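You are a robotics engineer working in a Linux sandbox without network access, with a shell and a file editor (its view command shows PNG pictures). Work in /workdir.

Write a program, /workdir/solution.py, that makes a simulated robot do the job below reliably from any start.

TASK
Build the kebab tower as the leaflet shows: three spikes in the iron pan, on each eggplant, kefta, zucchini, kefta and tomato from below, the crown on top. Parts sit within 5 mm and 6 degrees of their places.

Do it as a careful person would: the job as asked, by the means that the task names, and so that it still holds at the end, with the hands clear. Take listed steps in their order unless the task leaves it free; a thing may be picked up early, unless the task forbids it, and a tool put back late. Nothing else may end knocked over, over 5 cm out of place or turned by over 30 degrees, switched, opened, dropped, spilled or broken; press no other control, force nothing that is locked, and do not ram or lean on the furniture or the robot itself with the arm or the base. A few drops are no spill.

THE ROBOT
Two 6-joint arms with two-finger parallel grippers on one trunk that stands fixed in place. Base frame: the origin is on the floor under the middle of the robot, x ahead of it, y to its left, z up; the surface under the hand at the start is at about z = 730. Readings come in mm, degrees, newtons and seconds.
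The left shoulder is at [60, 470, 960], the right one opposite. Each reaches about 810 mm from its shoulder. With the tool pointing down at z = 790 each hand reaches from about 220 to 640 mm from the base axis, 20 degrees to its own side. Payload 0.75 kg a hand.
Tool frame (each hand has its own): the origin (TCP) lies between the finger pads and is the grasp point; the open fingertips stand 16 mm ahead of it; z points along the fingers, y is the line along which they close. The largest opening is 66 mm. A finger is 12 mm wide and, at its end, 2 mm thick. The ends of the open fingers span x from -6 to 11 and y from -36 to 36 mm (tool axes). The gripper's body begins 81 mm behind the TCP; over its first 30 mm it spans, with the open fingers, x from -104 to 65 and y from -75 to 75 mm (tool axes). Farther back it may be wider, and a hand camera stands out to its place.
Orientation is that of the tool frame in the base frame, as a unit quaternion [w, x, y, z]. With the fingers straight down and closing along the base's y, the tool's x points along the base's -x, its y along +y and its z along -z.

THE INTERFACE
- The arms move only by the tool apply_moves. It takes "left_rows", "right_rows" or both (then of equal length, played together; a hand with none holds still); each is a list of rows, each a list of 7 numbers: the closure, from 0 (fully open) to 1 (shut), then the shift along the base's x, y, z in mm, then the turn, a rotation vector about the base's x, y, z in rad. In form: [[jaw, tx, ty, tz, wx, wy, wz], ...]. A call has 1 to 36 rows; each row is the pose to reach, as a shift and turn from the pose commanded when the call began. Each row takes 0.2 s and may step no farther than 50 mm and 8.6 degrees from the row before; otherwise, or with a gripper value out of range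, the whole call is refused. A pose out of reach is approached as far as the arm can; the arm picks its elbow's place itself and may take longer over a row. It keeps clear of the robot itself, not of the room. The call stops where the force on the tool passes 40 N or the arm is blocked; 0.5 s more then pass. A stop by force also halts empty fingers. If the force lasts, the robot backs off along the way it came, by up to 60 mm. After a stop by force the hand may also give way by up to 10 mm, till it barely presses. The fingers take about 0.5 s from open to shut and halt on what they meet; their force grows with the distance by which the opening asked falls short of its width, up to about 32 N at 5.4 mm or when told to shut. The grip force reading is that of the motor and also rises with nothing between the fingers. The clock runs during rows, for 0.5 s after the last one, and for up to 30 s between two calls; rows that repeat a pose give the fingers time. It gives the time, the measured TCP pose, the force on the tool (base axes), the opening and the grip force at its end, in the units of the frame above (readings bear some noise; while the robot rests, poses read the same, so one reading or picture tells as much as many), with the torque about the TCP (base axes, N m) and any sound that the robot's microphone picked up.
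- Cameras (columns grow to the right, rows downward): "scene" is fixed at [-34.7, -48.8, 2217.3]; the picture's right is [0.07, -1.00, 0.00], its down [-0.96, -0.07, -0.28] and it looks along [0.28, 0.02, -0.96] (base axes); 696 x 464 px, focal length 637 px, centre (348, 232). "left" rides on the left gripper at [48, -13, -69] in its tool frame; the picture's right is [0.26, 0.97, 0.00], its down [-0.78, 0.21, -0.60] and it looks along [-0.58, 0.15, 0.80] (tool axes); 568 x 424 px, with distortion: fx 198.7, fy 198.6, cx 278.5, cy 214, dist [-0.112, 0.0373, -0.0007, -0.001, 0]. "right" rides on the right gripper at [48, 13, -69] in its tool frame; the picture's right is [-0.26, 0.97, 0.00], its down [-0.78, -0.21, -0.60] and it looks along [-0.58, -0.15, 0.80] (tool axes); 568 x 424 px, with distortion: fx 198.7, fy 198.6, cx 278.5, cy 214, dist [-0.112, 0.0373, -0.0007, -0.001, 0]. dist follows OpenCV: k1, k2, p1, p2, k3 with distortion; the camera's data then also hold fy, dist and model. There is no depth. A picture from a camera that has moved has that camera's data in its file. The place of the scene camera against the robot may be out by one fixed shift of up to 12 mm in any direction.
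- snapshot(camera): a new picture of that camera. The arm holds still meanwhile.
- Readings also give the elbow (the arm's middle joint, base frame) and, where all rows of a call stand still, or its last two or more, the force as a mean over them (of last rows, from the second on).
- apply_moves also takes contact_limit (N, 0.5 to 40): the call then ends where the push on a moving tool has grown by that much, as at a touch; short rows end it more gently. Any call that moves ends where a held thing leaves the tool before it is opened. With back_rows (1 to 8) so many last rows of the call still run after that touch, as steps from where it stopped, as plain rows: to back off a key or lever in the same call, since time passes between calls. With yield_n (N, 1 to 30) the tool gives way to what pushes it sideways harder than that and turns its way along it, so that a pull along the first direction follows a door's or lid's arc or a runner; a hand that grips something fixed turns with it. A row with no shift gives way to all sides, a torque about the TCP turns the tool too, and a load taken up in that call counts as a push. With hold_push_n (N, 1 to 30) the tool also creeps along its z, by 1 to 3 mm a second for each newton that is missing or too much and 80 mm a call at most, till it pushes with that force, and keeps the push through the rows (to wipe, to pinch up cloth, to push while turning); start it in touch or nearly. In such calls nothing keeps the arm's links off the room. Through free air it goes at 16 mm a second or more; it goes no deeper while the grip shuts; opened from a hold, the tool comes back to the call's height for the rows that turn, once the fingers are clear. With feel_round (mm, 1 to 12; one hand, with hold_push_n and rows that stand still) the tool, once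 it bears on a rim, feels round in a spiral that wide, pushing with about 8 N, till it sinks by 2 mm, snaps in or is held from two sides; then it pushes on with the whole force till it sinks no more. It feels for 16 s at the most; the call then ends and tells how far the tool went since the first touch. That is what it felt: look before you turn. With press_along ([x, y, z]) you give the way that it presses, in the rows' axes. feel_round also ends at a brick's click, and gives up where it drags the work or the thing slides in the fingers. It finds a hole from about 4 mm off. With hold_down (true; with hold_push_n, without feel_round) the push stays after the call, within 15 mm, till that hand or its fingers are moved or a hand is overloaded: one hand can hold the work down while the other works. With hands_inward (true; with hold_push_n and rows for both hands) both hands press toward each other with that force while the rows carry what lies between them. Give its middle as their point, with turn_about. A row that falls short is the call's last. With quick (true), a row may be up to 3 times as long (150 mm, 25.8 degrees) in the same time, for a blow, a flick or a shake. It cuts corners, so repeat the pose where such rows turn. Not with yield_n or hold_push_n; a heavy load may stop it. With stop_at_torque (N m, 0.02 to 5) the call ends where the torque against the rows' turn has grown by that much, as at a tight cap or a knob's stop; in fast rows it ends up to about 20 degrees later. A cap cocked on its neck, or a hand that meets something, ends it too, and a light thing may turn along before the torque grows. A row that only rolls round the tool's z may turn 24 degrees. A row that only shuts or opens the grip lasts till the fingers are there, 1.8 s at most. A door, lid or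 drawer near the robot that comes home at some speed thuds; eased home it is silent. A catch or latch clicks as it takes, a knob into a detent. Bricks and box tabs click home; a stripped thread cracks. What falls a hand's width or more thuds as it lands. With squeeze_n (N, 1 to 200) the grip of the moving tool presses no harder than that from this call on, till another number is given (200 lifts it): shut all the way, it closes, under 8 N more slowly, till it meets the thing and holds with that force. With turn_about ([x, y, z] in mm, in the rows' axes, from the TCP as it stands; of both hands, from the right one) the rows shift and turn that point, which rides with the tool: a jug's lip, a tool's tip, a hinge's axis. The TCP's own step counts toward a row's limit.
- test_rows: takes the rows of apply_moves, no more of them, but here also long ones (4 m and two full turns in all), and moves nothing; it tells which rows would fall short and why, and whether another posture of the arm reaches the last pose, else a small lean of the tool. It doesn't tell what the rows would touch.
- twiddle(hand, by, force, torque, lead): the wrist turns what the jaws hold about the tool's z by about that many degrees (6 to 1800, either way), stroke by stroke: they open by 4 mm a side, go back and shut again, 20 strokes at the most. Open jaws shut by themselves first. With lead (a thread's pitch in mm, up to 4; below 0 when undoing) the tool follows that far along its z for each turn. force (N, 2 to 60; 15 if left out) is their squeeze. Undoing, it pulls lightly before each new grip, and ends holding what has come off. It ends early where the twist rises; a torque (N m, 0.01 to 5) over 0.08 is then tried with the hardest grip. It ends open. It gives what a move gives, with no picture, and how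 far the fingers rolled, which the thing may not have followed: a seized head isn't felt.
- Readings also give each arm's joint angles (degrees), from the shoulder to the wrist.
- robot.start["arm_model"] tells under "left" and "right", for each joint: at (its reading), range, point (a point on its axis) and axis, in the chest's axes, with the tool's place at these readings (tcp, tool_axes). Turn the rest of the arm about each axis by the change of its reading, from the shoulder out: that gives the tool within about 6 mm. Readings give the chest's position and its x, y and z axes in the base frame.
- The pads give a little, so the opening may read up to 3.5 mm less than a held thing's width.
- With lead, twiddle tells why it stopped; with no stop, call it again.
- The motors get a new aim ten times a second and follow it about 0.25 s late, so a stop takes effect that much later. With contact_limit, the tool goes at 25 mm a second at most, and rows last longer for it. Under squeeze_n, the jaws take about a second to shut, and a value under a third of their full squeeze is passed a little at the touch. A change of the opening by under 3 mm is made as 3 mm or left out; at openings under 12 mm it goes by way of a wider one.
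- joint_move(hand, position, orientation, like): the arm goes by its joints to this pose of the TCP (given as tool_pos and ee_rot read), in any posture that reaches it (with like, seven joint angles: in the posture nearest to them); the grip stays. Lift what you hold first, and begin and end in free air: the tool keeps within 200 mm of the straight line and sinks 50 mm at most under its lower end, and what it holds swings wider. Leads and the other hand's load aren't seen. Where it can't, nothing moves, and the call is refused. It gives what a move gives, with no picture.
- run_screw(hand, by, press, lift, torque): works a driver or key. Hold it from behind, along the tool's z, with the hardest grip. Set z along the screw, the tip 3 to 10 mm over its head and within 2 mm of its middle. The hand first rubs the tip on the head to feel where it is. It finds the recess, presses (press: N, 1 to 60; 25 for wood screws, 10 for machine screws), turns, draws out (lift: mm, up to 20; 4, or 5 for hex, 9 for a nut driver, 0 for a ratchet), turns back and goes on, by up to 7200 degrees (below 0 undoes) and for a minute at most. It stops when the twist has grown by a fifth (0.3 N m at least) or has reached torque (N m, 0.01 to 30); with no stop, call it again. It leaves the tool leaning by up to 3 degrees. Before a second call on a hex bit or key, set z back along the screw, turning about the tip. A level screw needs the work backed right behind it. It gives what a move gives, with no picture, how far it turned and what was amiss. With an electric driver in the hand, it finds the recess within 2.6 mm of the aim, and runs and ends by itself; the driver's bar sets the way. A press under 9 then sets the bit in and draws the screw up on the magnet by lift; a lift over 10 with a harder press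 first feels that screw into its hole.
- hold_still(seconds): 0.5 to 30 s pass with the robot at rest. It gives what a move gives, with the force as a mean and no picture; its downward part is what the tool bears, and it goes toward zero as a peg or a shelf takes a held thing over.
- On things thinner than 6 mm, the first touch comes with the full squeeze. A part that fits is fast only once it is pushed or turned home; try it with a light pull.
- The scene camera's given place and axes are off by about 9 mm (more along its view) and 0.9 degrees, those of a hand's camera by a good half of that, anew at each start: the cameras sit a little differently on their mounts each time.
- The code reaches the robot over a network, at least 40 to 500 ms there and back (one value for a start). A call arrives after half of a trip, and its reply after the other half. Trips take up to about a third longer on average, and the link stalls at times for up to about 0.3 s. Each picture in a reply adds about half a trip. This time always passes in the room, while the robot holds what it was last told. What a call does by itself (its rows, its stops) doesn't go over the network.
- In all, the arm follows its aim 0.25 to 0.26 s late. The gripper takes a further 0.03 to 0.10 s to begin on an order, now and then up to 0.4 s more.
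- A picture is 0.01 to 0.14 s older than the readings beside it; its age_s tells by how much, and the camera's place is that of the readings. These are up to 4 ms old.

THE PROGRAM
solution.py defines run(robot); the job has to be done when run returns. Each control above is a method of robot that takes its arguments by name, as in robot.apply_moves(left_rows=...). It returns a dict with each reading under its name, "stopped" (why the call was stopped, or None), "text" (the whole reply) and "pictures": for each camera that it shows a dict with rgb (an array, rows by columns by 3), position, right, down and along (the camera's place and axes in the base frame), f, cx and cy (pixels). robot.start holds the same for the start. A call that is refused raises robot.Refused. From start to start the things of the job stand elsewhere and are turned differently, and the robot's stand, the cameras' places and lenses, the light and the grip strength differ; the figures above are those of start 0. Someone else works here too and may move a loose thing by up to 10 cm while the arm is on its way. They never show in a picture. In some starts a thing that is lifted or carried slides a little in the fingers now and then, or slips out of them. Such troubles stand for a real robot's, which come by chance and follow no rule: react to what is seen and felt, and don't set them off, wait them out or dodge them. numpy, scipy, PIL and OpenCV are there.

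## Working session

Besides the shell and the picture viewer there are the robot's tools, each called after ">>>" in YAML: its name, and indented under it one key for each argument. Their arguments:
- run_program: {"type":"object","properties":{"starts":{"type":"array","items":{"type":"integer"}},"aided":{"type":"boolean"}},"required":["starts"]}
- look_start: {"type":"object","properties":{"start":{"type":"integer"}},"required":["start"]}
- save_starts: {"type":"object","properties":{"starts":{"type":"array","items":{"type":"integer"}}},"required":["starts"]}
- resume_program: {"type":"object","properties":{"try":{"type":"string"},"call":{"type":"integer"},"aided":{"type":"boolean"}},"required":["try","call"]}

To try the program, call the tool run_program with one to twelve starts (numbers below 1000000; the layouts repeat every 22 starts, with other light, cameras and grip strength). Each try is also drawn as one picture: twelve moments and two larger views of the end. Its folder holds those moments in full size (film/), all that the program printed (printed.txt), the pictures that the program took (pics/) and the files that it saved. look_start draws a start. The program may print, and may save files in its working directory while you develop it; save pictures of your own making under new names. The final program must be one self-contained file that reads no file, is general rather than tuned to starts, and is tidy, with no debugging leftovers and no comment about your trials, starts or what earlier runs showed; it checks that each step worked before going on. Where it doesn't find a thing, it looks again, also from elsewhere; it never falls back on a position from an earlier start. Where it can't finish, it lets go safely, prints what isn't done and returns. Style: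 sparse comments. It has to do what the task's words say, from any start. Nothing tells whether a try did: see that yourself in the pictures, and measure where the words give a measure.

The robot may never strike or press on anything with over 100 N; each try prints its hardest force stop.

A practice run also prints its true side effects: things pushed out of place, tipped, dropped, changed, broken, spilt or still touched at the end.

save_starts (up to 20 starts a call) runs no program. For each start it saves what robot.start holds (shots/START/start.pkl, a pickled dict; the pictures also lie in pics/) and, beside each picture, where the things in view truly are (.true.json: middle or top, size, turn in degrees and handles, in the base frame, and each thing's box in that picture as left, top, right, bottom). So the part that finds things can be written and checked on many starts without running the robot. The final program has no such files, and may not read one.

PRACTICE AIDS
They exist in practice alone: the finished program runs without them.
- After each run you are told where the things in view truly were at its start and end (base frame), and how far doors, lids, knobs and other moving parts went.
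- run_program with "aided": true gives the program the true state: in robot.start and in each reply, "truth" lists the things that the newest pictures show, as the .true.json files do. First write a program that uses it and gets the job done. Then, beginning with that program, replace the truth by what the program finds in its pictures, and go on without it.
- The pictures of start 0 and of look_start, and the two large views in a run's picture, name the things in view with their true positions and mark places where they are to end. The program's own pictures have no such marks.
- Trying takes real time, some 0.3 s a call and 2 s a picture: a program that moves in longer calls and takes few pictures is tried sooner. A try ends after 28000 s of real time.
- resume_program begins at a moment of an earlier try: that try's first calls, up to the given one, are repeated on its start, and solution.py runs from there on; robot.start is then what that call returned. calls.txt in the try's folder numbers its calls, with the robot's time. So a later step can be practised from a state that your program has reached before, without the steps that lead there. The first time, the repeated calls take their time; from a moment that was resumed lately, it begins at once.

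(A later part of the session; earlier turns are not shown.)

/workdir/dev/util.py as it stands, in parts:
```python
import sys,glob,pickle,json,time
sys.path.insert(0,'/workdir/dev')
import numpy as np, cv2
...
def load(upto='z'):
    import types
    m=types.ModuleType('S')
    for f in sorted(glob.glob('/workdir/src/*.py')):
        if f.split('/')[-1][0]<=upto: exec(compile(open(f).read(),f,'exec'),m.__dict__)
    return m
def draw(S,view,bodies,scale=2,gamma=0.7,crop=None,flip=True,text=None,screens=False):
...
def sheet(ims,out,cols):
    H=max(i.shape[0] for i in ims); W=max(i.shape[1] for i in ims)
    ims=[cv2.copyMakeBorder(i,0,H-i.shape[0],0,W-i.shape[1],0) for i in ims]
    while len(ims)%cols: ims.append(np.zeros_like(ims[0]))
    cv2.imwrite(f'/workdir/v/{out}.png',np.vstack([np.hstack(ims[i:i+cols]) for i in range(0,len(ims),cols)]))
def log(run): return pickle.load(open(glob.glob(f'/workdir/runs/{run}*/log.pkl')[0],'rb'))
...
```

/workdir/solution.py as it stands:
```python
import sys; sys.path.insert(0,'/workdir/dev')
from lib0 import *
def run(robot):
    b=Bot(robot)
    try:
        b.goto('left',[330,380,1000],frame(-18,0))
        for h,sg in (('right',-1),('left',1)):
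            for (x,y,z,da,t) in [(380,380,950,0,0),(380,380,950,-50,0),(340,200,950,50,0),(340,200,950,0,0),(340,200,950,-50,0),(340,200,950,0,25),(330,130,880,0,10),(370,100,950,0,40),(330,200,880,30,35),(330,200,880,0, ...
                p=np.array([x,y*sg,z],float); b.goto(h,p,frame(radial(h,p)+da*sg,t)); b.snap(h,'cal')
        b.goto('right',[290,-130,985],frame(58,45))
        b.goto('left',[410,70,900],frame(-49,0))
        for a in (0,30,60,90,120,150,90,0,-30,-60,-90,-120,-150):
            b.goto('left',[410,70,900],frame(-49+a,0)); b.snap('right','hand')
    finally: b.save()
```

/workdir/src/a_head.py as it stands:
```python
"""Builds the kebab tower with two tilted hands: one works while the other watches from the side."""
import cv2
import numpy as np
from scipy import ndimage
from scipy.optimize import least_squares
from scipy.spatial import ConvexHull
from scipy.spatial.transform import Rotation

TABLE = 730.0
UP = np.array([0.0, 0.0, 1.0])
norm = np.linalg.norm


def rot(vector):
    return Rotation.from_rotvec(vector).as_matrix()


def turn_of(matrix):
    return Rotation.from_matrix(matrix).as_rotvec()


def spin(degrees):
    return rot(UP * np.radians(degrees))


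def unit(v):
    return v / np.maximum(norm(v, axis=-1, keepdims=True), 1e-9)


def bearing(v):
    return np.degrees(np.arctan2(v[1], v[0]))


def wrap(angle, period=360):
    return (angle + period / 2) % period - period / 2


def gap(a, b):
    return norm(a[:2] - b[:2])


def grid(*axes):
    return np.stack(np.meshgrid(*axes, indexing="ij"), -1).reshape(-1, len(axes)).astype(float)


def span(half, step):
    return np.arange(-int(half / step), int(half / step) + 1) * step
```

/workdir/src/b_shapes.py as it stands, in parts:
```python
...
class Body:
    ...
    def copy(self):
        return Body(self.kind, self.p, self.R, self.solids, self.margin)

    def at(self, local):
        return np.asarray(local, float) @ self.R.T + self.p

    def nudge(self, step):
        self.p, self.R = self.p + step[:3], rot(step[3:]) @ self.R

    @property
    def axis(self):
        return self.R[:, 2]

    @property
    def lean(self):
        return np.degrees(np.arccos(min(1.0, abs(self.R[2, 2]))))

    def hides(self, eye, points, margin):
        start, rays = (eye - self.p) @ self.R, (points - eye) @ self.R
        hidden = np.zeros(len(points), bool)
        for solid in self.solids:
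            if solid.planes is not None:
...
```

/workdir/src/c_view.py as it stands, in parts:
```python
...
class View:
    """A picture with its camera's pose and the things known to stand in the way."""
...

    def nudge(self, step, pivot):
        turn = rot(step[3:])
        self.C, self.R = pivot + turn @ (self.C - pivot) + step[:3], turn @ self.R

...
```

View /workdir/v/m1.png

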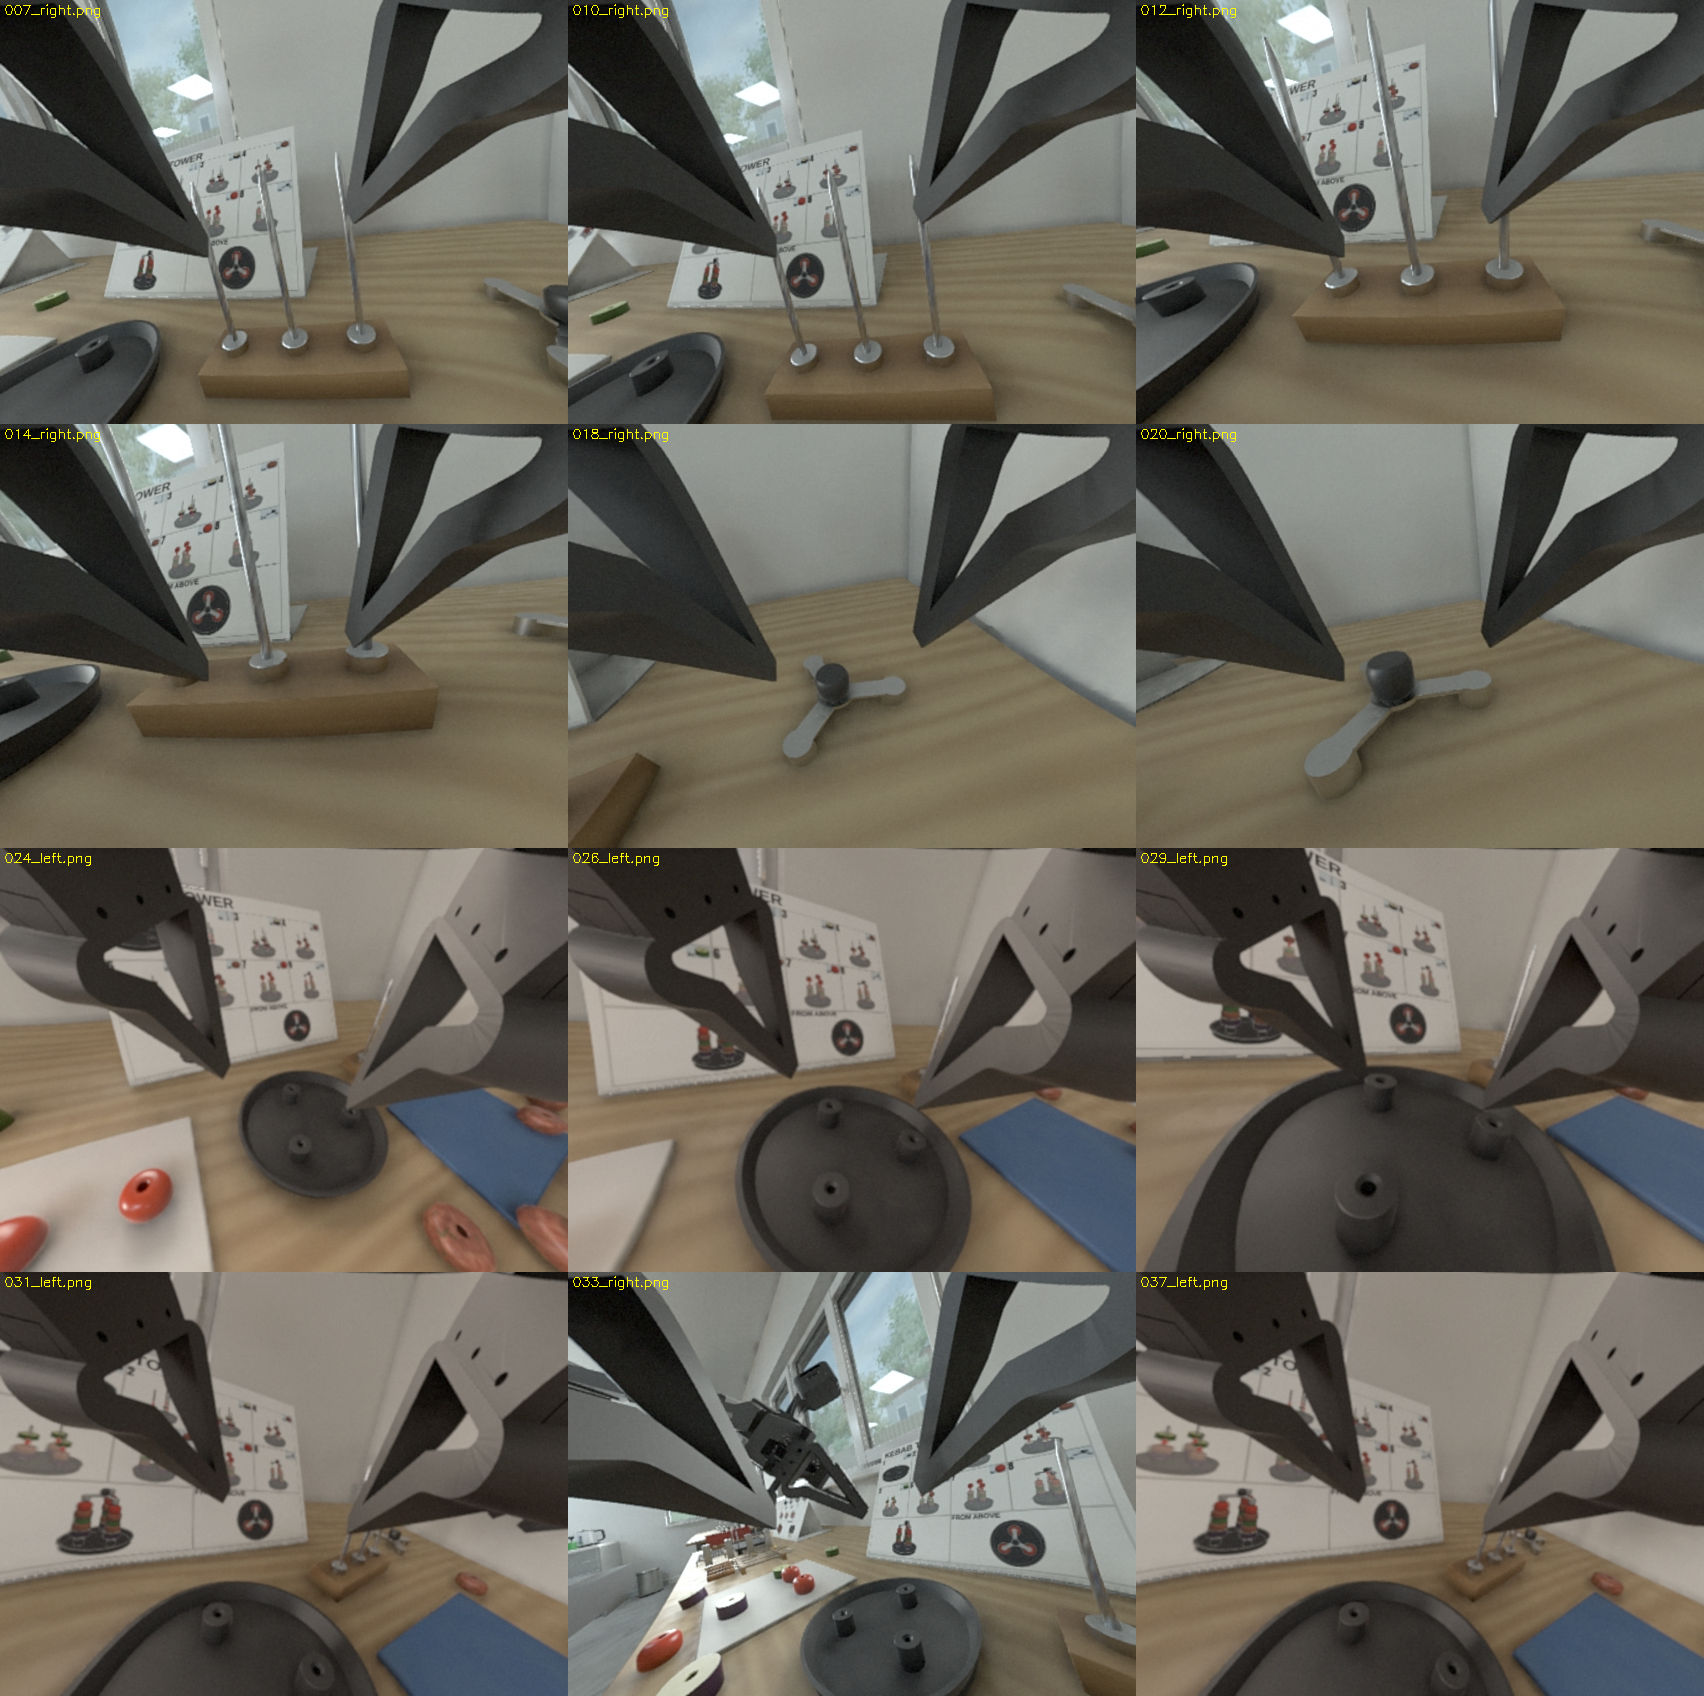

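```bash
cd /workdir && cat > dev/zoom.py <<'EOF'
import sys,cv2,glob,numpy as np
from util import sheet
# zoom.py out cols scale gamma run:pic:x0:y0:x1:y1 ... (coordinates in the picture turned upright)
out,cols,scale,gamma=sys.argv[1:5]; ims=[]
for a in sys.argv[5:]:
    run,n,*b=a.split(':'); x0,y0,x1,y1=map(int,b)
    im=cv2.imread(glob.glob(f'/workdir/runs/{run}*/pics/{int(n):03d}_*.png')[0])
    if im.shape[1]==568: im=im[::-1,::-1]
    im=im[y0:y1,x0:x1].astype(float); im=(255*np.clip(im/np.percentile(im,99.5),0,1)**float(gamma)).astype(np.uint8)
    ims.append(cv2.resize(im,None,fx=float(scale),fy=float(scale),interpolation=cv2.INTER_CUBIC))
sheet(ims,out,int(cols))
EOF
python3 dev/zoom.py z1 2 4 0.7 004:20:150:210:370:380 004:14:220:150:440:320 004:29:170:200:390:420 004:12:110:0:330:220
```

```text
(no output)
```

View /workdir/v/z1.png

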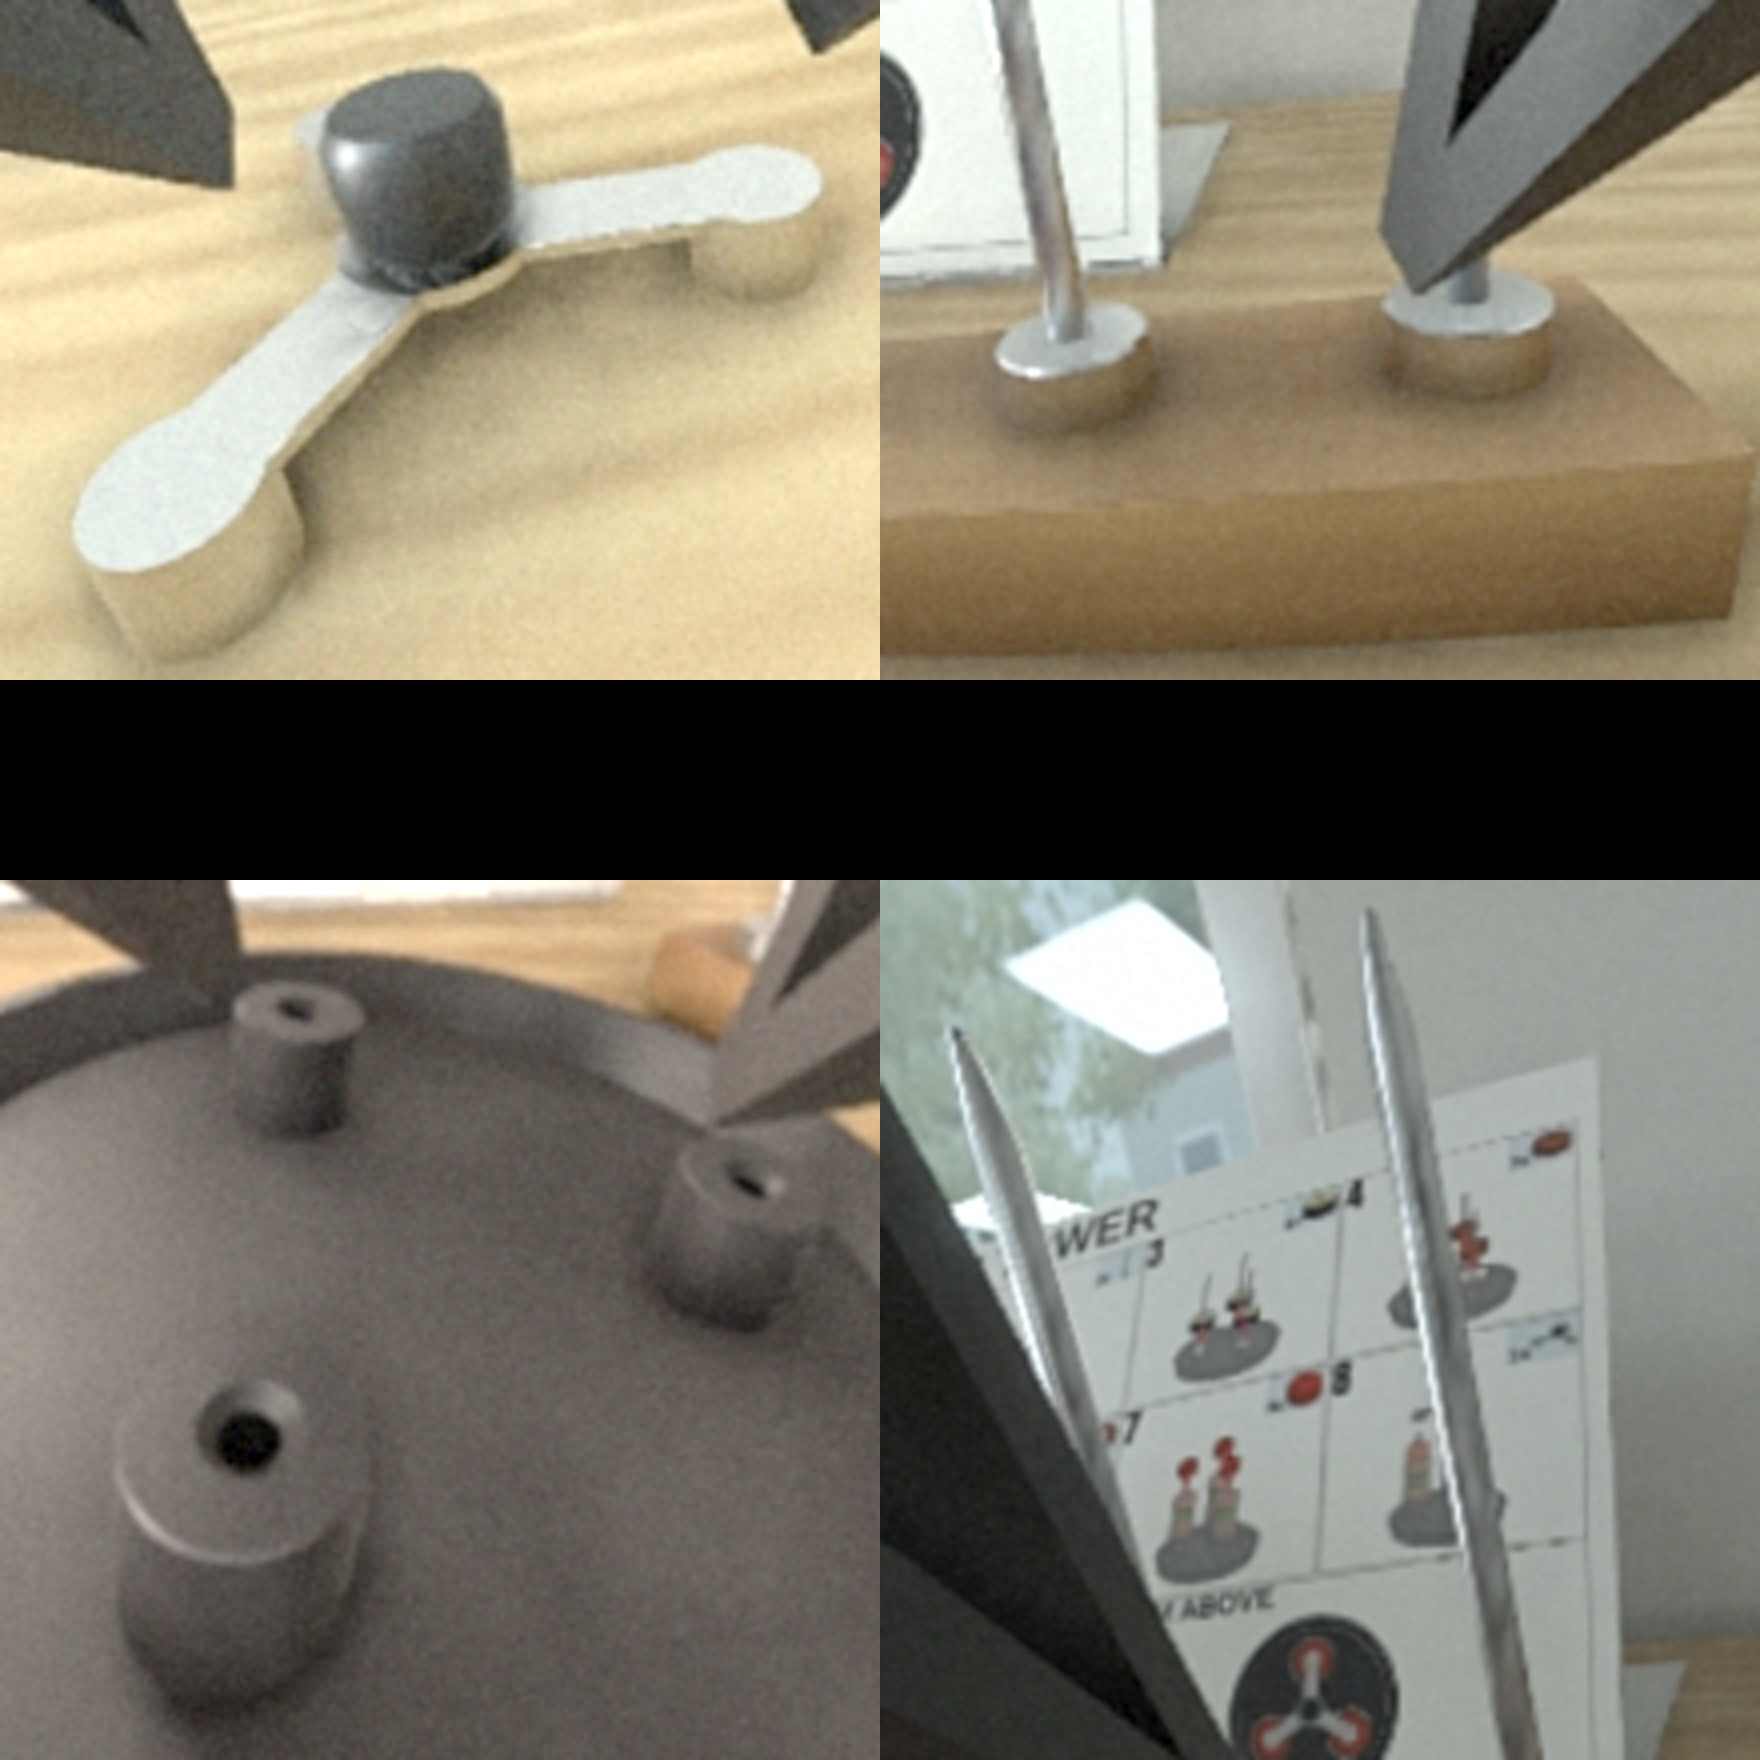

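```bash
cd /workdir && ls runs/006_start10/pics/*.png | tail -14 | tr '\n' ' '; python3 - <<'EOF'
import sys; sys.path.insert(0,'dev')
from util import *
S=load(); L=log('006_start13'); ims=[]
for t,x in L:
    if t=='hand':
        v=S.View(x['pic']); p=np.array(x['read']['left_tool_pos'])+[0,0,45]
        ims.append(draw(S,v,[],3,0.55,crop=(p,90)))
sheet([ims[i] for i in (0,1,2,3,4,5,8,9,10)],'m1',3)
EOF
```

```text
runs/006_start10/pics/056_left.png runs/006_start10/pics/061_right.png runs/006_start10/pics/063_right.png runs/006_start10/pics/066_right.png runs/006_start10/pics/068_right.png runs/006_start10/pics/070_right.png runs/006_start10/pics/073_right.png runs/006_start10/pics/075_right.png runs/006_start10/pics/078_right.png runs/006_start10/pics/080_right.png runs/006_start10/pics/083_right.png runs/006_start10/pics/085_right.png runs/006_start10/pics/087_right.png runs/006_start10/pics/090_right.png 
```

View /workdir/v/m1.png

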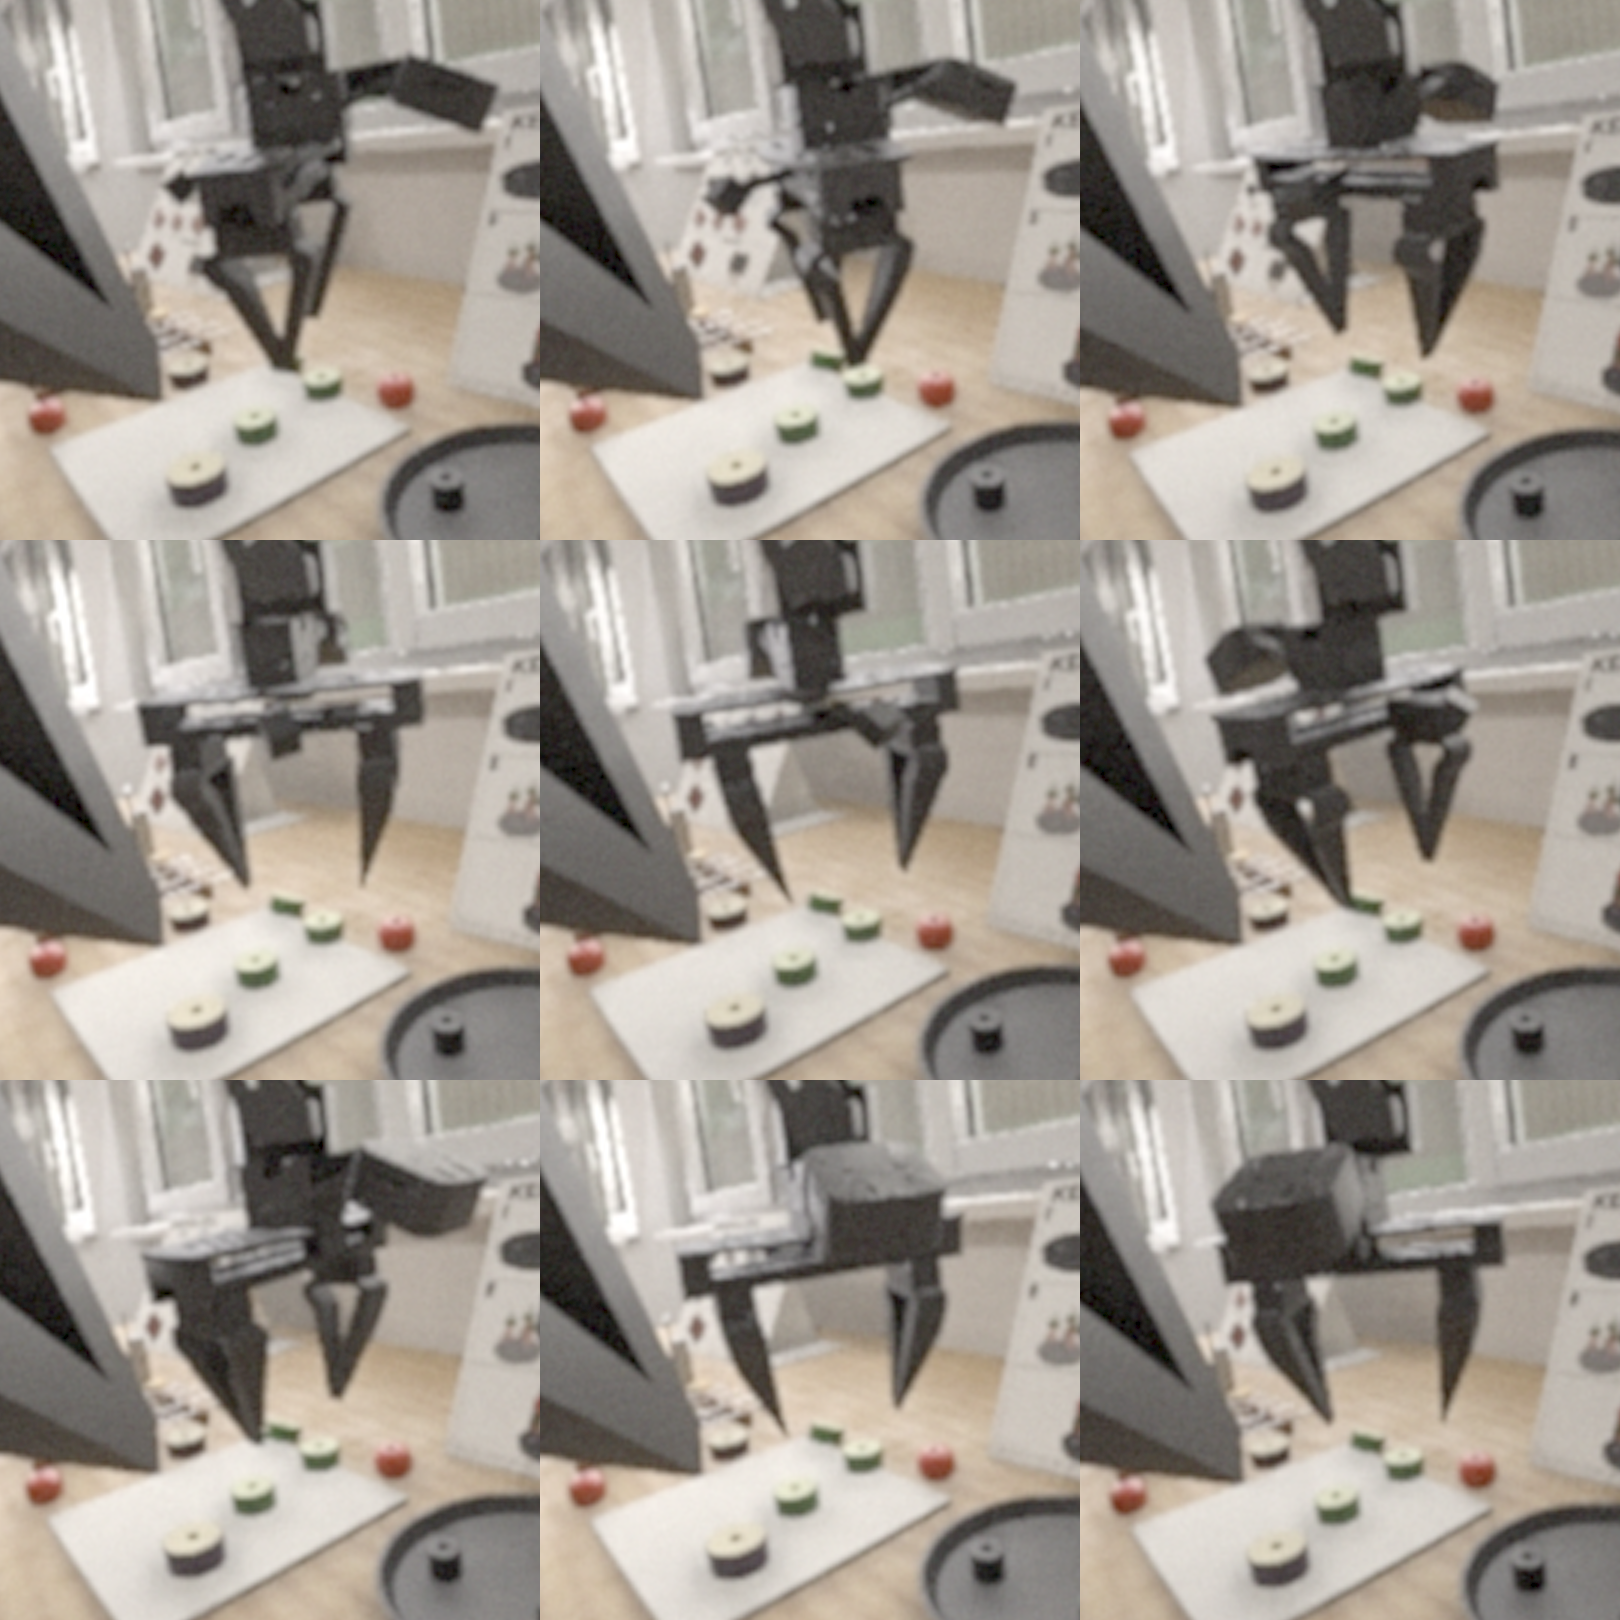

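```bash
cd /workdir && df -h /workdir | tail -1 && cat > src/e_arm.py <<'EOF'
# ---------------------------------------------------------------- arms

SHOULDERS = {"left": np.array([60.0, 470, 960]), "right": np.array([60.0, -470, 960])}
UPPER_ARM, FOREARM, HAND = np.array([59.55, 0, 300]), 300.0, 199.7
LOWEST, HIGHEST = np.radians([[-120, -70, 24, -160, 11, -165], [120, 67, 160, 160, 115, 165]])
WIDEST = 66.0


class Trouble(Exception):
    pass


def about(axis, angle):
    i, j = (axis + 1) % 3, (axis + 2) % 3
    R = np.zeros(np.shape(angle) + (3, 3))
    R[..., axis, axis] = 1
    R[..., i, i] = R[..., j, j] = np.cos(angle)
    R[..., j, i], R[..., i, j] = np.sin(angle), -np.sin(angle)
    return R


def facing(azimuth, tilt):
    """Tool axes for fingers that lean from straight down toward the azimuth, with the camera below them."""
    return about(2, np.radians(azimuth)) @ about(1, np.radians(180 - np.asarray(tilt)))


def links(side, q):
    upper = about(2, q[..., 0]) @ about(1, q[..., 1])
    lower = upper @ about(1, q[..., 2])
    R = lower @ about(2, q[..., 3]) @ about(1, q[..., 4]) @ about(2, q[..., 5])
    elbow = SHOULDERS[side] + upper @ UPPER_ARM
    wrist = elbow + FOREARM * lower[..., 2]
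    return pose(wrist + HAND * R[..., 2], R), wrist, elbow


def joints(side, T):
    d = T[..., :3, 3] - HAND * T[..., :3, 2] - SHOULDERS[side]
    upper, kink = norm(UPPER_ARM), np.arctan2(UPPER_ARM[0], UPPER_ARM[2])
    bend = np.arccos(np.clip(((d * d).sum(-1) - upper ** 2 - FOREARM ** 2) / (2 * upper * FOREARM), -1, 1))
    q1, q3 = np.arctan2(d[..., 1], d[..., 0]), bend + kink
    q2 = np.arctan2(norm(d[..., :2], axis=-1), d[..., 2]) - np.arctan2(FOREARM * np.sin(bend), upper + FOREARM * np.cos(bend)) - kink
    W = about(1, -q2 - q3) @ about(2, -q1) @ T[..., :3, :3]
    q4, q6 = np.arctan2(W[..., 1, 2], W[..., 0, 2]), np.arctan2(W[..., 2, 1], -W[..., 2, 0])
    return np.stack([q1, q2, q3, q4, np.arccos(np.clip(W[..., 2, 2], -1, 1)), q6], -1)


def eased(steps):
    return (1 - np.cos(np.linspace(0, np.pi, steps + 1)[1:])) / 2


class Arm:
    """Poses here are true ones: readings corrected by the joint offsets that the cameras reveal."""

    def __init__(self, robot, side):
        self.robot, self.side = robot, side
        self.offsets, self.closure, self.load = np.zeros(6), 0.0, None
        self.read(robot.start)
        self.mount = inv(self.pose) @ View(robot.start["pictures"][side]).pose
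        # Friction holds each joint anywhere in a band that lies round its command plus the sag.
        self.band, self.sag = np.radians([0.08, 0.85, 0.5, 0.5, 0.3, 0.5]), np.radians([0, 1.25, 0.6, 0, 0, 0])
        self.command = self.q - self.sag

    def read(self, reply):
        w, x, y, z = reply[self.side + "_ee_rot"]
        self.q = joints(self.side, pose(reply[self.side + "_tool_pos"], Rotation.from_quat([x, y, z, w]).as_matrix()))
        self.width = reply[self.side + "_grip_width"]
        self.reply = reply  # dev

    @property
    def pose(self):
        return self.place(self.q)

    def place(self, q):
        return links(self.side, q + self.offsets)[0]

    def solve(self, T):
        return joints(self.side, T) - self.offsets

    def play(self, path, **options):
        """Runs through joint positions, leading each joint by its friction. Returns why it stopped, if it did."""
        stopped = None
        for part in np.array_split(path, -(-len(path) // 34)):
            start, lead, commands = self.q, self.command - self.q, []
            for before, q in zip([start, *part], part):
                lead = np.where(np.abs(q - before) > 2e-5, np.sign(q - before) * self.band - self.sag, lead)
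                commands.append(q + lead)
            T, origin = links(self.side, np.array(commands + commands[-1:]))[0], links(self.side, self.command)[0]
            rows = np.c_[np.full(len(T), self.closure), T[:, :3, 3] - origin[:3, 3], turn_of(T[:, :3, :3] @ origin[:3, :3].T)]
            reply = self.robot.apply_moves(**{self.side + "_rows": rows.tolist()}, **options)
            self.read(reply)
            stopped = reply["stopped"]
            if stopped:
                self.command = self.q - self.sag
                break
            self.command, lag = commands[-1], self.q - commands[-1]
            way = np.sign(part[-1] - [start, *part][-2])
            slid = (np.abs(self.q - start) > 1e-3) & (way != 0)
            self.sag = np.where(slid, lag + way * self.band, np.clip(self.sag, lag - self.band, lag + self.band))
        return stopped

    def sweep(self, start, goal):
        """Joint positions for a smooth move that is straight in the joints."""
        T = self.place(np.linspace(start, goal, 12))
        length = norm(np.diff(T[:, :3, 3], axis=0), axis=1).max() * 11
        turn = norm(turn_of(T[1:, :3, :3] @ T[:-1, :3, :3].transpose(0, 2, 1)), axis=1).max() * 11
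        steps = int(max(length / 18, np.degrees(turn) / 3.2, np.degrees(np.abs(goal - start).max()) / 5)) + 2
        return start + np.outer(eased(steps), goal - start)

    def line(self, start, goal, pace=12):
        """Joint positions for a smooth move that is straight in space."""
        shift, turn = goal[:3, 3] - start[:3, 3], turn_of(goal[:3, :3] @ start[:3, :3].T)
        share = eased(int(max(norm(shift) / pace, np.degrees(norm(turn)) / 2.5)) + 2)[:, None]
        return self.solve(pose(start[:3, 3] + share * shift, rot(share * turn) @ start[:3, :3]))

    def settle(self, goal, within=0.7):
        for _ in range(5):
            miss = inv(self.pose) @ goal
            if norm(miss[:3, 3]) < within and np.degrees(norm(turn_of(miss[:3, :3]))) < within:
                break
            step = self.solve(goal) - self.q
            step[np.abs(step) < np.radians([0.02, 0.02, 0.03, 0.1, 0.06, 0.2])] = 0
            self.play(self.q + np.outer(eased(2 + int(norm(miss[:3, 3]) / 10)), step))
            note("   settle", self.side, miss[:3, 3], np.degrees(step), np.degrees(self.solve(goal) - self.q))  # dev

    def grip(self, opening, squeeze=200):
        self.closure = float(np.clip(1 - opening / WIDEST, 0, 1))
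        rows = [[self.closure, 0, 0, 0, 0, 0, 0]] * (7 if opening == 0 else 3)
        self.read(self.robot.apply_moves(**{self.side + "_rows": rows}, squeeze_n=squeeze))
EOF
python3 - <<'EOF'
import re
p='/workdir/src/a_head.py'; s=open(p).read()
s=s.replace("norm = np.linalg.norm\n","norm, inv = np.linalg.norm, np.linalg.inv\nfrom dev.hooks import note, trace, finish  # dev\n")
s=s.replace('''def unit(v):''','''def pose(p, R=np.eye(3)):
    T = np.zeros(np.broadcast_shapes(np.shape(p)[:-1], R.shape[:-2]) + (4, 4))
    T[..., :3, :3], T[..., :3, 3], T[..., 3, 3] = R, p, 1
    return T


def unit(v):''')
open(p,'w').write(s)
p='/workdir/src/c_view.py'; s=open(p).read()
s=s.replace('''    def nudge(self, step, pivot):''','''    @property
    def pose(self):
        return pose(self.C, self.R)

    def nudge(self, step, pivot):''')
open(p,'w').write(s)
EOF
cat > dev/hooks.py <<'EOF'
import pickle, numpy as np
np.set_printoptions(precision=2,suppress=True,linewidth=220)
LOG=[]; NOTES=[]
def note(*a): NOTES.append(' '.join(str(round(float(x),2)) if isinstance(x,(float,np.floating)) else str(x) for x in a))
def trace(tag,**k): LOG.append((tag,k))
def finish():
    open('notes.txt','w').write('\n'.join(NOTES)+'\n'); pickle.dump(LOG,open('log.pkl','wb'))
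EOF
cat > dev/build.py <<'EOF'
import glob,sys,re
final='--final' in sys.argv; extra=[a for a in sys.argv[1:] if a.endswith('.py')]
parts=[open(f).read().rstrip('\n') for f in sorted(glob.glob('/workdir/src/*.py'))+extra]
s='\n\n\n'.join(parts)+'\n'
if final: s=''.join(l for l in s.splitlines(True) if not l.rstrip().endswith('# dev'))
else: s=s.replace('from dev.hooks import','import sys; sys.path.insert(0,"/workdir"); from dev.hooks import')
open('/workdir/solution.py','w').write(s); compile(s,'solution.py','exec'); print(len(s.splitlines()),'lines')
EOF
sed -i "s#^sys.path.insert(0,'/workdir/dev')#sys.path.insert(0,'/workdir/dev'); sys.path.insert(0,'/workdir')#" dev/util.py
cat > dev/x1.py <<'EOF'
def run(robot):
    try:
        arms={s:Arm(robot,s) for s in SHOULDERS}
        trace('start',start=robot.start)
        def snap(a,tag): trace(tag,cam=a.side,pic=robot.snapshot(camera=a.side)['pictures'][a.side],q=a.q.copy(),width=a.width)
        def go(a,x,y,z,da,t):
            sg=1 if a.side=='left' else -1
            p=np.array([x,y*sg,z],float); T=pose(p,facing(bearing(p-SHOULDERS[a.side])+da*sg,t))
            q=a.solve(T); st=a.play(a.sweep(a.q,q))
            note('go',a.side,p,np.degrees(q),'err',a.pose[:3,3]-p,np.degrees(a.q-q),'sag',np.degrees(a.sag),st); return T
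        for a in arms.values(): go(a,330,380,980,0,0)
        rng=np.random.default_rng(1)
        for a in arms.values():
            for P in [(360,420,950,-15,0),(400,330,950,30,5),(330,230,950,-35,0),(300,100,950,10,5),(400,80,960,30,35),(430,170,960,-30,35),(500,400,960,-35,30)]:
                T=go(a,*P); snap(a,'cal')
            T=go(a,440,60,970,0,35)
            for k in range(6):
                T=pose(rng.normal(0,2,3))@T; note('goal',k); a.settle(T,0.5); note('   left',(inv(a.pose)@T)[:3,3])
            T2=pose([0,0,-30])@T; a.play(a.line(a.pose,T2,6)); note('down',a.pose[:3,3]-T2[:3,3]); a.play(a.line(a.pose,T,6)); note('up',a.pose[:3,3]-T[:3,3])
            for w in (66,44,22,3):
                a.grip(w); snap(a,'finger'); note('w',w,a.width)
            a.grip(66)
            go(a,330,380,980,0,0)
    finally: finish()
EOF
python3 dev/build.py dev/x1.py && python3 - <<'EOF'
import sys; sys.path.insert(0,'dev')
from util import *
S=load(); st=pickle.load(open('shots/3/start.pkl','rb'))
class R: start=st
for s in ('left','right'):
    a=S.Arm(R,s); print(np.degrees(a.q),st[s+'_joint angles'],a.pose[:3,3],st[s+'_tool_pos']); print(a.mount)
EOF
```

```text
/dev/vda        252G  1.6G   80G   2% /
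570 lines
[-50.76   9.93  82.75   0.08  88.14 -50.53] [50.7, 10.0, 0.0, 82.7, 0.0, 88.2, 50.5] [ 317.8  154.8 1031.5] [317.8, 154.8, 1031.5]
[[  0.26  -0.78  -0.58  46.  ]
 [  0.97   0.21   0.15 -13.46]
 [  0.    -0.6    0.8  -68.8 ]
 [  0.     0.     0.     1.  ]]
[43.67 19.3  79.85 -0.1  81.58 43.34] [43.7, 19.3, 0.0, 79.8, -0.1, 81.7, 43.4] [ 385.  -160.2  976.1] [385.0, -160.2, 976.1]
[[ -0.26  -0.78  -0.58  48.39]
 [  0.97  -0.21  -0.16  12.58]
 [  0.    -0.6    0.8  -70.74]
 [  0.     0.     0.     1.  ]]
```

>>> run_program:
  starts: [0,1,2,4]

```text
start 0: the program ran to its end; ended at 184 s after 116 calls; force stops 0; side effects: none; picture: runs/007_start0/film.png
truly, at the start (base frame, mm): iron drip pan middle [496.0, 5.0, 745.0], turned -81.0 degrees; steel spike middle [571.0, -156.0, 820.0], turned -81.0 degrees; steel spike middle [579.0, -211.0, 820.0], turned -81.0 degrees; steel spike middle [588.0, -265.0, 820.0], turned -81.0 degrees; eggplant round middle [303.0, 396.0, 746.0], turned 58.0 degrees; eggplant round middle [320.0, 110.0, 741.0], turned -89.0 degrees; eggplant round middle [365.0, 247.0, 749.0], turned 28.0 degrees; kefta patty middle [293.0, -132.0, 746.0], turned 128.0 degrees; kefta patty middle [352.0, -449.0, 742.0], turned 75.0 degrees; kefta patty middle [333.0, -47.0, 742.0], turned -134.0 degrees; zucchini round middle [479.0, 328.0, 748.0], turned -91.0 degrees; zucchini round middle [635.0, 355.0, 740.0], turned -5.0 degrees; zucchini round middle [278.0, 25.0, 740.0], turned 161.0 degrees; kefta patty middle [269.0, -271.0, 742.0], turned 27.0 degrees; kefta patty middle [473.0, -423.0, 742.0], turned -164.0 degrees; kefta patty middle [342.0, -338.0, 750.0], turned -169.0 degrees
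truly, at the end (base frame, mm): iron drip pan middle [496.0, 5.0, 745.0], turned -81.0 degrees; steel spike middle [571.0, -156.0, 820.0], turned -81.0 degrees; steel spike middle [579.0, -211.0, 820.0], turned -81.0 degrees; steel spike middle [588.0, -265.0, 820.0], turned -81.0 degrees; eggplant round middle [303.0, 396.0, 746.0], turned 58.0 degrees; eggplant round middle [320.0, 110.0, 741.0], turned -89.0 degrees; eggplant round middle [365.0, 247.0, 749.0], turned 28.0 degrees; kefta patty middle [293.0, -132.0, 746.0], turned 128.0 degrees; kefta patty middle [352.0, -449.0, 742.0], turned 75.0 degrees; kefta patty middle [333.0, -47.0, 742.0], turned -134.0 degrees; zucchini round middle [479.0, 328.0, 748.0], turned -91.0 degrees; zucchini round middle [635.0, 355.0, 740.0], turned -5.0 degrees; zucchini round middle [278.0, 25.0, 740.0], turned 161.0 degrees; kefta patty middle [269.0, -271.0, 742.0], turned 27.0 degrees; kefta patty middle [473.0, -423.0, 742.0], turned -164.0 degrees; kefta patty middle [342.0, -338.0, 750.0], turned -169.0 degrees

start 1: the program ran to its end; ended at 197 s after 116 calls; force stops 0; side effects: none; picture: runs/007_start1/film.png
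truly, at the start (base frame, mm): iron drip pan middle [479.0, 25.0, 745.0], turned -89.0 degrees; steel spike middle [543.0, -139.0, 820.0], turned -99.0 degrees; steel spike middle [535.0, -193.0, 820.0], turned -99.0 degrees; steel spike middle [527.0, -248.0, 820.0], turned -99.0 degrees; eggplant round middle [273.0, 401.0, 741.0], turned -132.0 degrees; eggplant round middle [366.0, 238.0, 749.0], turned 97.0 degrees; eggplant round middle [536.0, 263.0, 749.0], turned 41.0 degrees; kefta patty middle [429.0, -313.0, 750.0], turned -3.0 degrees; kefta patty middle [364.0, -460.0, 742.0], turned -84.0 degrees; kefta patty middle [711.0, -238.0, 742.0], turned 138.0 degrees; zucchini round middle [682.0, 311.0, 740.0], turned -46.0 degrees; zucchini round middle [270.0, 238.0, 740.0], turned -172.0 degrees; zucchini round middle [323.0, 87.0, 740.0], turned 173.0 degrees; kefta patty middle [293.0, 2.0, 742.0], turned 11.0 degrees; kefta patty middle [322.0, -67.0, 742.0], turned -77.0 degrees; kefta patty middle [465.0, -440.0, 742.0], turned -145.0 degrees
truly, at the end (base frame, mm): iron drip pan middle [479.0, 25.0, 745.0], turned -89.0 degrees; steel spike middle [543.0, -139.0, 820.0], turned -99.0 degrees; steel spike middle [535.0, -193.0, 820.0], turned -99.0 degrees; steel spike middle [527.0, -248.0, 820.0], turned -99.0 degrees; eggplant round middle [273.0, 401.0, 741.0], turned -132.0 degrees; eggplant round middle [536.0, 263.0, 749.0], turned 41.0 degrees; kefta patty middle [429.0, -313.0, 750.0], turned -3.0 degrees; kefta patty middle [364.0, -460.0, 742.0], turned -84.0 degrees; kefta patty middle [711.0, -238.0, 742.0], turned 138.0 degrees; zucchini round middle [682.0, 311.0, 740.0], turned -46.0 degrees; zucchini round middle [270.0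, 238.0, 740.0], turned -172.0 degrees; zucchini round middle [323.0, 87.0, 740.0], turned 173.0 degrees; kefta patty middle [293.0, 2.0, 742.0], turned 11.0 degrees; kefta patty middle [322.0, -67.0, 742.0], turned -77.0 degrees; kefta patty middle [465.0, -440.0, 742.0], turned -145.0 degrees; small tomato middle [529.0, 411.0, 745.0], turned -74.0 degrees

start 2: the program ran to its end; ended at 183 s after 116 calls; force stops 0; side effects: none; picture: runs/007_start2/film.png
truly, at the start (base frame, mm): iron drip pan middle [480.0, 10.0, 745.0], turned -90.0 degrees; steel spike middle [567.0, -148.0, 820.0], turned -98.0 degrees; steel spike middle [560.0, -202.0, 820.0], turned -98.0 degrees; eggplant round middle [420.0, 223.0, 749.0], turned -175.0 degrees; eggplant round middle [326.0, 174.0, 741.0], turned 4.0 degrees; eggplant round middle [330.0, -21.0, 741.0], turned 43.0 degrees; kefta patty middle [327.0, 71.0, 742.0], turned 97.0 degrees; kefta patty middle [297.0, -273.0, 748.0], turned 151.0 degrees; kefta patty middle [396.0, -384.0, 746.0], turned -4.0 degrees; zucchini round middle [635.0, 98.0, 740.0], turned -109.0 degrees; zucchini round middle [497.0, 269.0, 748.0], turned 28.0 degrees; zucchini round middle [473.0, 440.0, 740.0], turned 77.0 degrees; kefta patty middle [267.0, -184.0, 742.0], turned 81.0 degrees; kefta patty middle [481.0, -370.0, 747.0], turned -95.0 degrees; kefta patty middle [484.0, -271.0, 747.0], turned 155.0 degrees; small tomato middle [287.0, 429.0, 745.0], turned 158.0 degrees
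truly, at the end (base frame, mm): iron drip pan middle [480.0, 10.0, 745.0], turned -90.0 degrees; steel spike middle [567.0, -148.0, 820.0], turned -98.0 degrees; steel spike middle [560.0, -202.0, 820.0], turned -98.0 degrees; steel spike middle [553.0, -257.0, 820.0], turned -98.0 degrees; eggplant round middle [420.0, 223.0, 749.0], turned -175.0 degrees; eggplant round middle [326.0, 174.0, 741.0], turned 4.0 degrees; eggplant round middle [330.0, -21.0, 741.0], turned 43.0 degrees; kefta patty middle [327.0, 71.0, 742.0], turned 97.0 degrees; kefta patty middle [297.0, -273.0, 748.0], turned 151.0 degrees; kefta patty middle [396.0, -384.0, 746.0], turned -4.0 degrees; zucchini round middle [635.0, 98.0, 740.0], turned -109.0 degrees; zucchini round middle [497.0, 269.0, 748.0], turned 28.0 degrees; zucchini round middle [473.0, 440.0, 740.0], turned 77.0 degrees; kefta patty middle [267.0, -184.0, 742.0], turned 81.0 degrees; kefta patty middle [481.0, -370.0, 747.0], turned -95.0 degrees; kefta patty middle [484.0, -271.0, 747.0], turned 155.0 degrees

start 4: the program ran to its end; ended at 213 s after 116 calls; force stops 0; side effects: none; picture: runs/007_start4/film.png
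truly, at the start (base frame, mm): iron drip pan middle [505.0, 15.0, 745.0], turned -98.0 degrees; steel spike middle [548.0, -148.0, 820.0], turned -90.0 degrees; steel spike middle [548.0, -203.0, 820.0], turned -90.0 degrees; steel spike middle [549.0, -258.0, 820.0], turned -90.0 degrees; eggplant round middle [397.0, 289.0, 749.0], turned 2.0 degrees; eggplant round middle [438.0, 190.0, 749.0], turned 33.0 degrees; eggplant round middle [292.0, 129.0, 744.0], turned 121.0 degrees; kefta patty middle [276.0, -300.0, 742.0], turned 61.0 degrees; kefta patty middle [664.0, -299.0, 742.0], turned 104.0 degrees; kefta patty middle [531.0, -358.0, 742.0], turned 84.0 degrees; zucchini round middle [443.0, 397.0, 745.0], turned 173.0 degrees; zucchini round middle [338.0, 431.0, 740.0], turned -56.0 degrees; zucchini round middle [276.0, 250.0, 740.0], turned 84.0 degrees; kefta patty middle [342.0, 44.0, 742.0], turned 130.0 degrees; kefta patty middle [326.0, -50.0, 742.0], turned -94.0 degrees; kefta patty middle [637.0, -186.0, 742.0], turned -11.0 degrees
truly, at the end (base frame, mm): iron drip pan middle [505.0, 15.0, 745.0], turned -98.0 degrees; steel spike middle [548.0, -148.0, 820.0], turned -90.0 degrees; steel spike middle [548.0, -203.0, 820.0], turned -90.0 degrees; steel spike middle [549.0, -258.0, 820.0], turned -90.0 degrees; eggplant round middle [397.0, 289.0, 749.0], turned 2.0 degrees; eggplant round middle [292.0, 129.0, 744.0], turned 121.0 degrees; kefta patty middle [276.0, -300.0, 742.0], turned 61.0 degrees; kefta patty middle [664.0, -299.0, 742.0], turned 104.0 degrees; kefta patty middle [531.0, -358.0, 742.0], turned 84.0 degrees; zucchini round middle [443.0, 397.0, 745.0], turned 173.0 degrees; zucchini round middle [338.0, 431.0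, 740.0], turned -56.0 degrees; zucchini round middle [276.0, 250.0, 740.0], turned 84.0 degrees; kefta patty middle [342.0, 44.0, 742.0], turned 130.0 degrees; kefta patty middle [326.0, -50.0, 742.0], turned -94.0 degrees; kefta patty middle [637.0, -186.0, 742.0], turned -11.0 degrees; small tomato middle [617.0, 360.0, 745.0], turned -28.0 degrees
```

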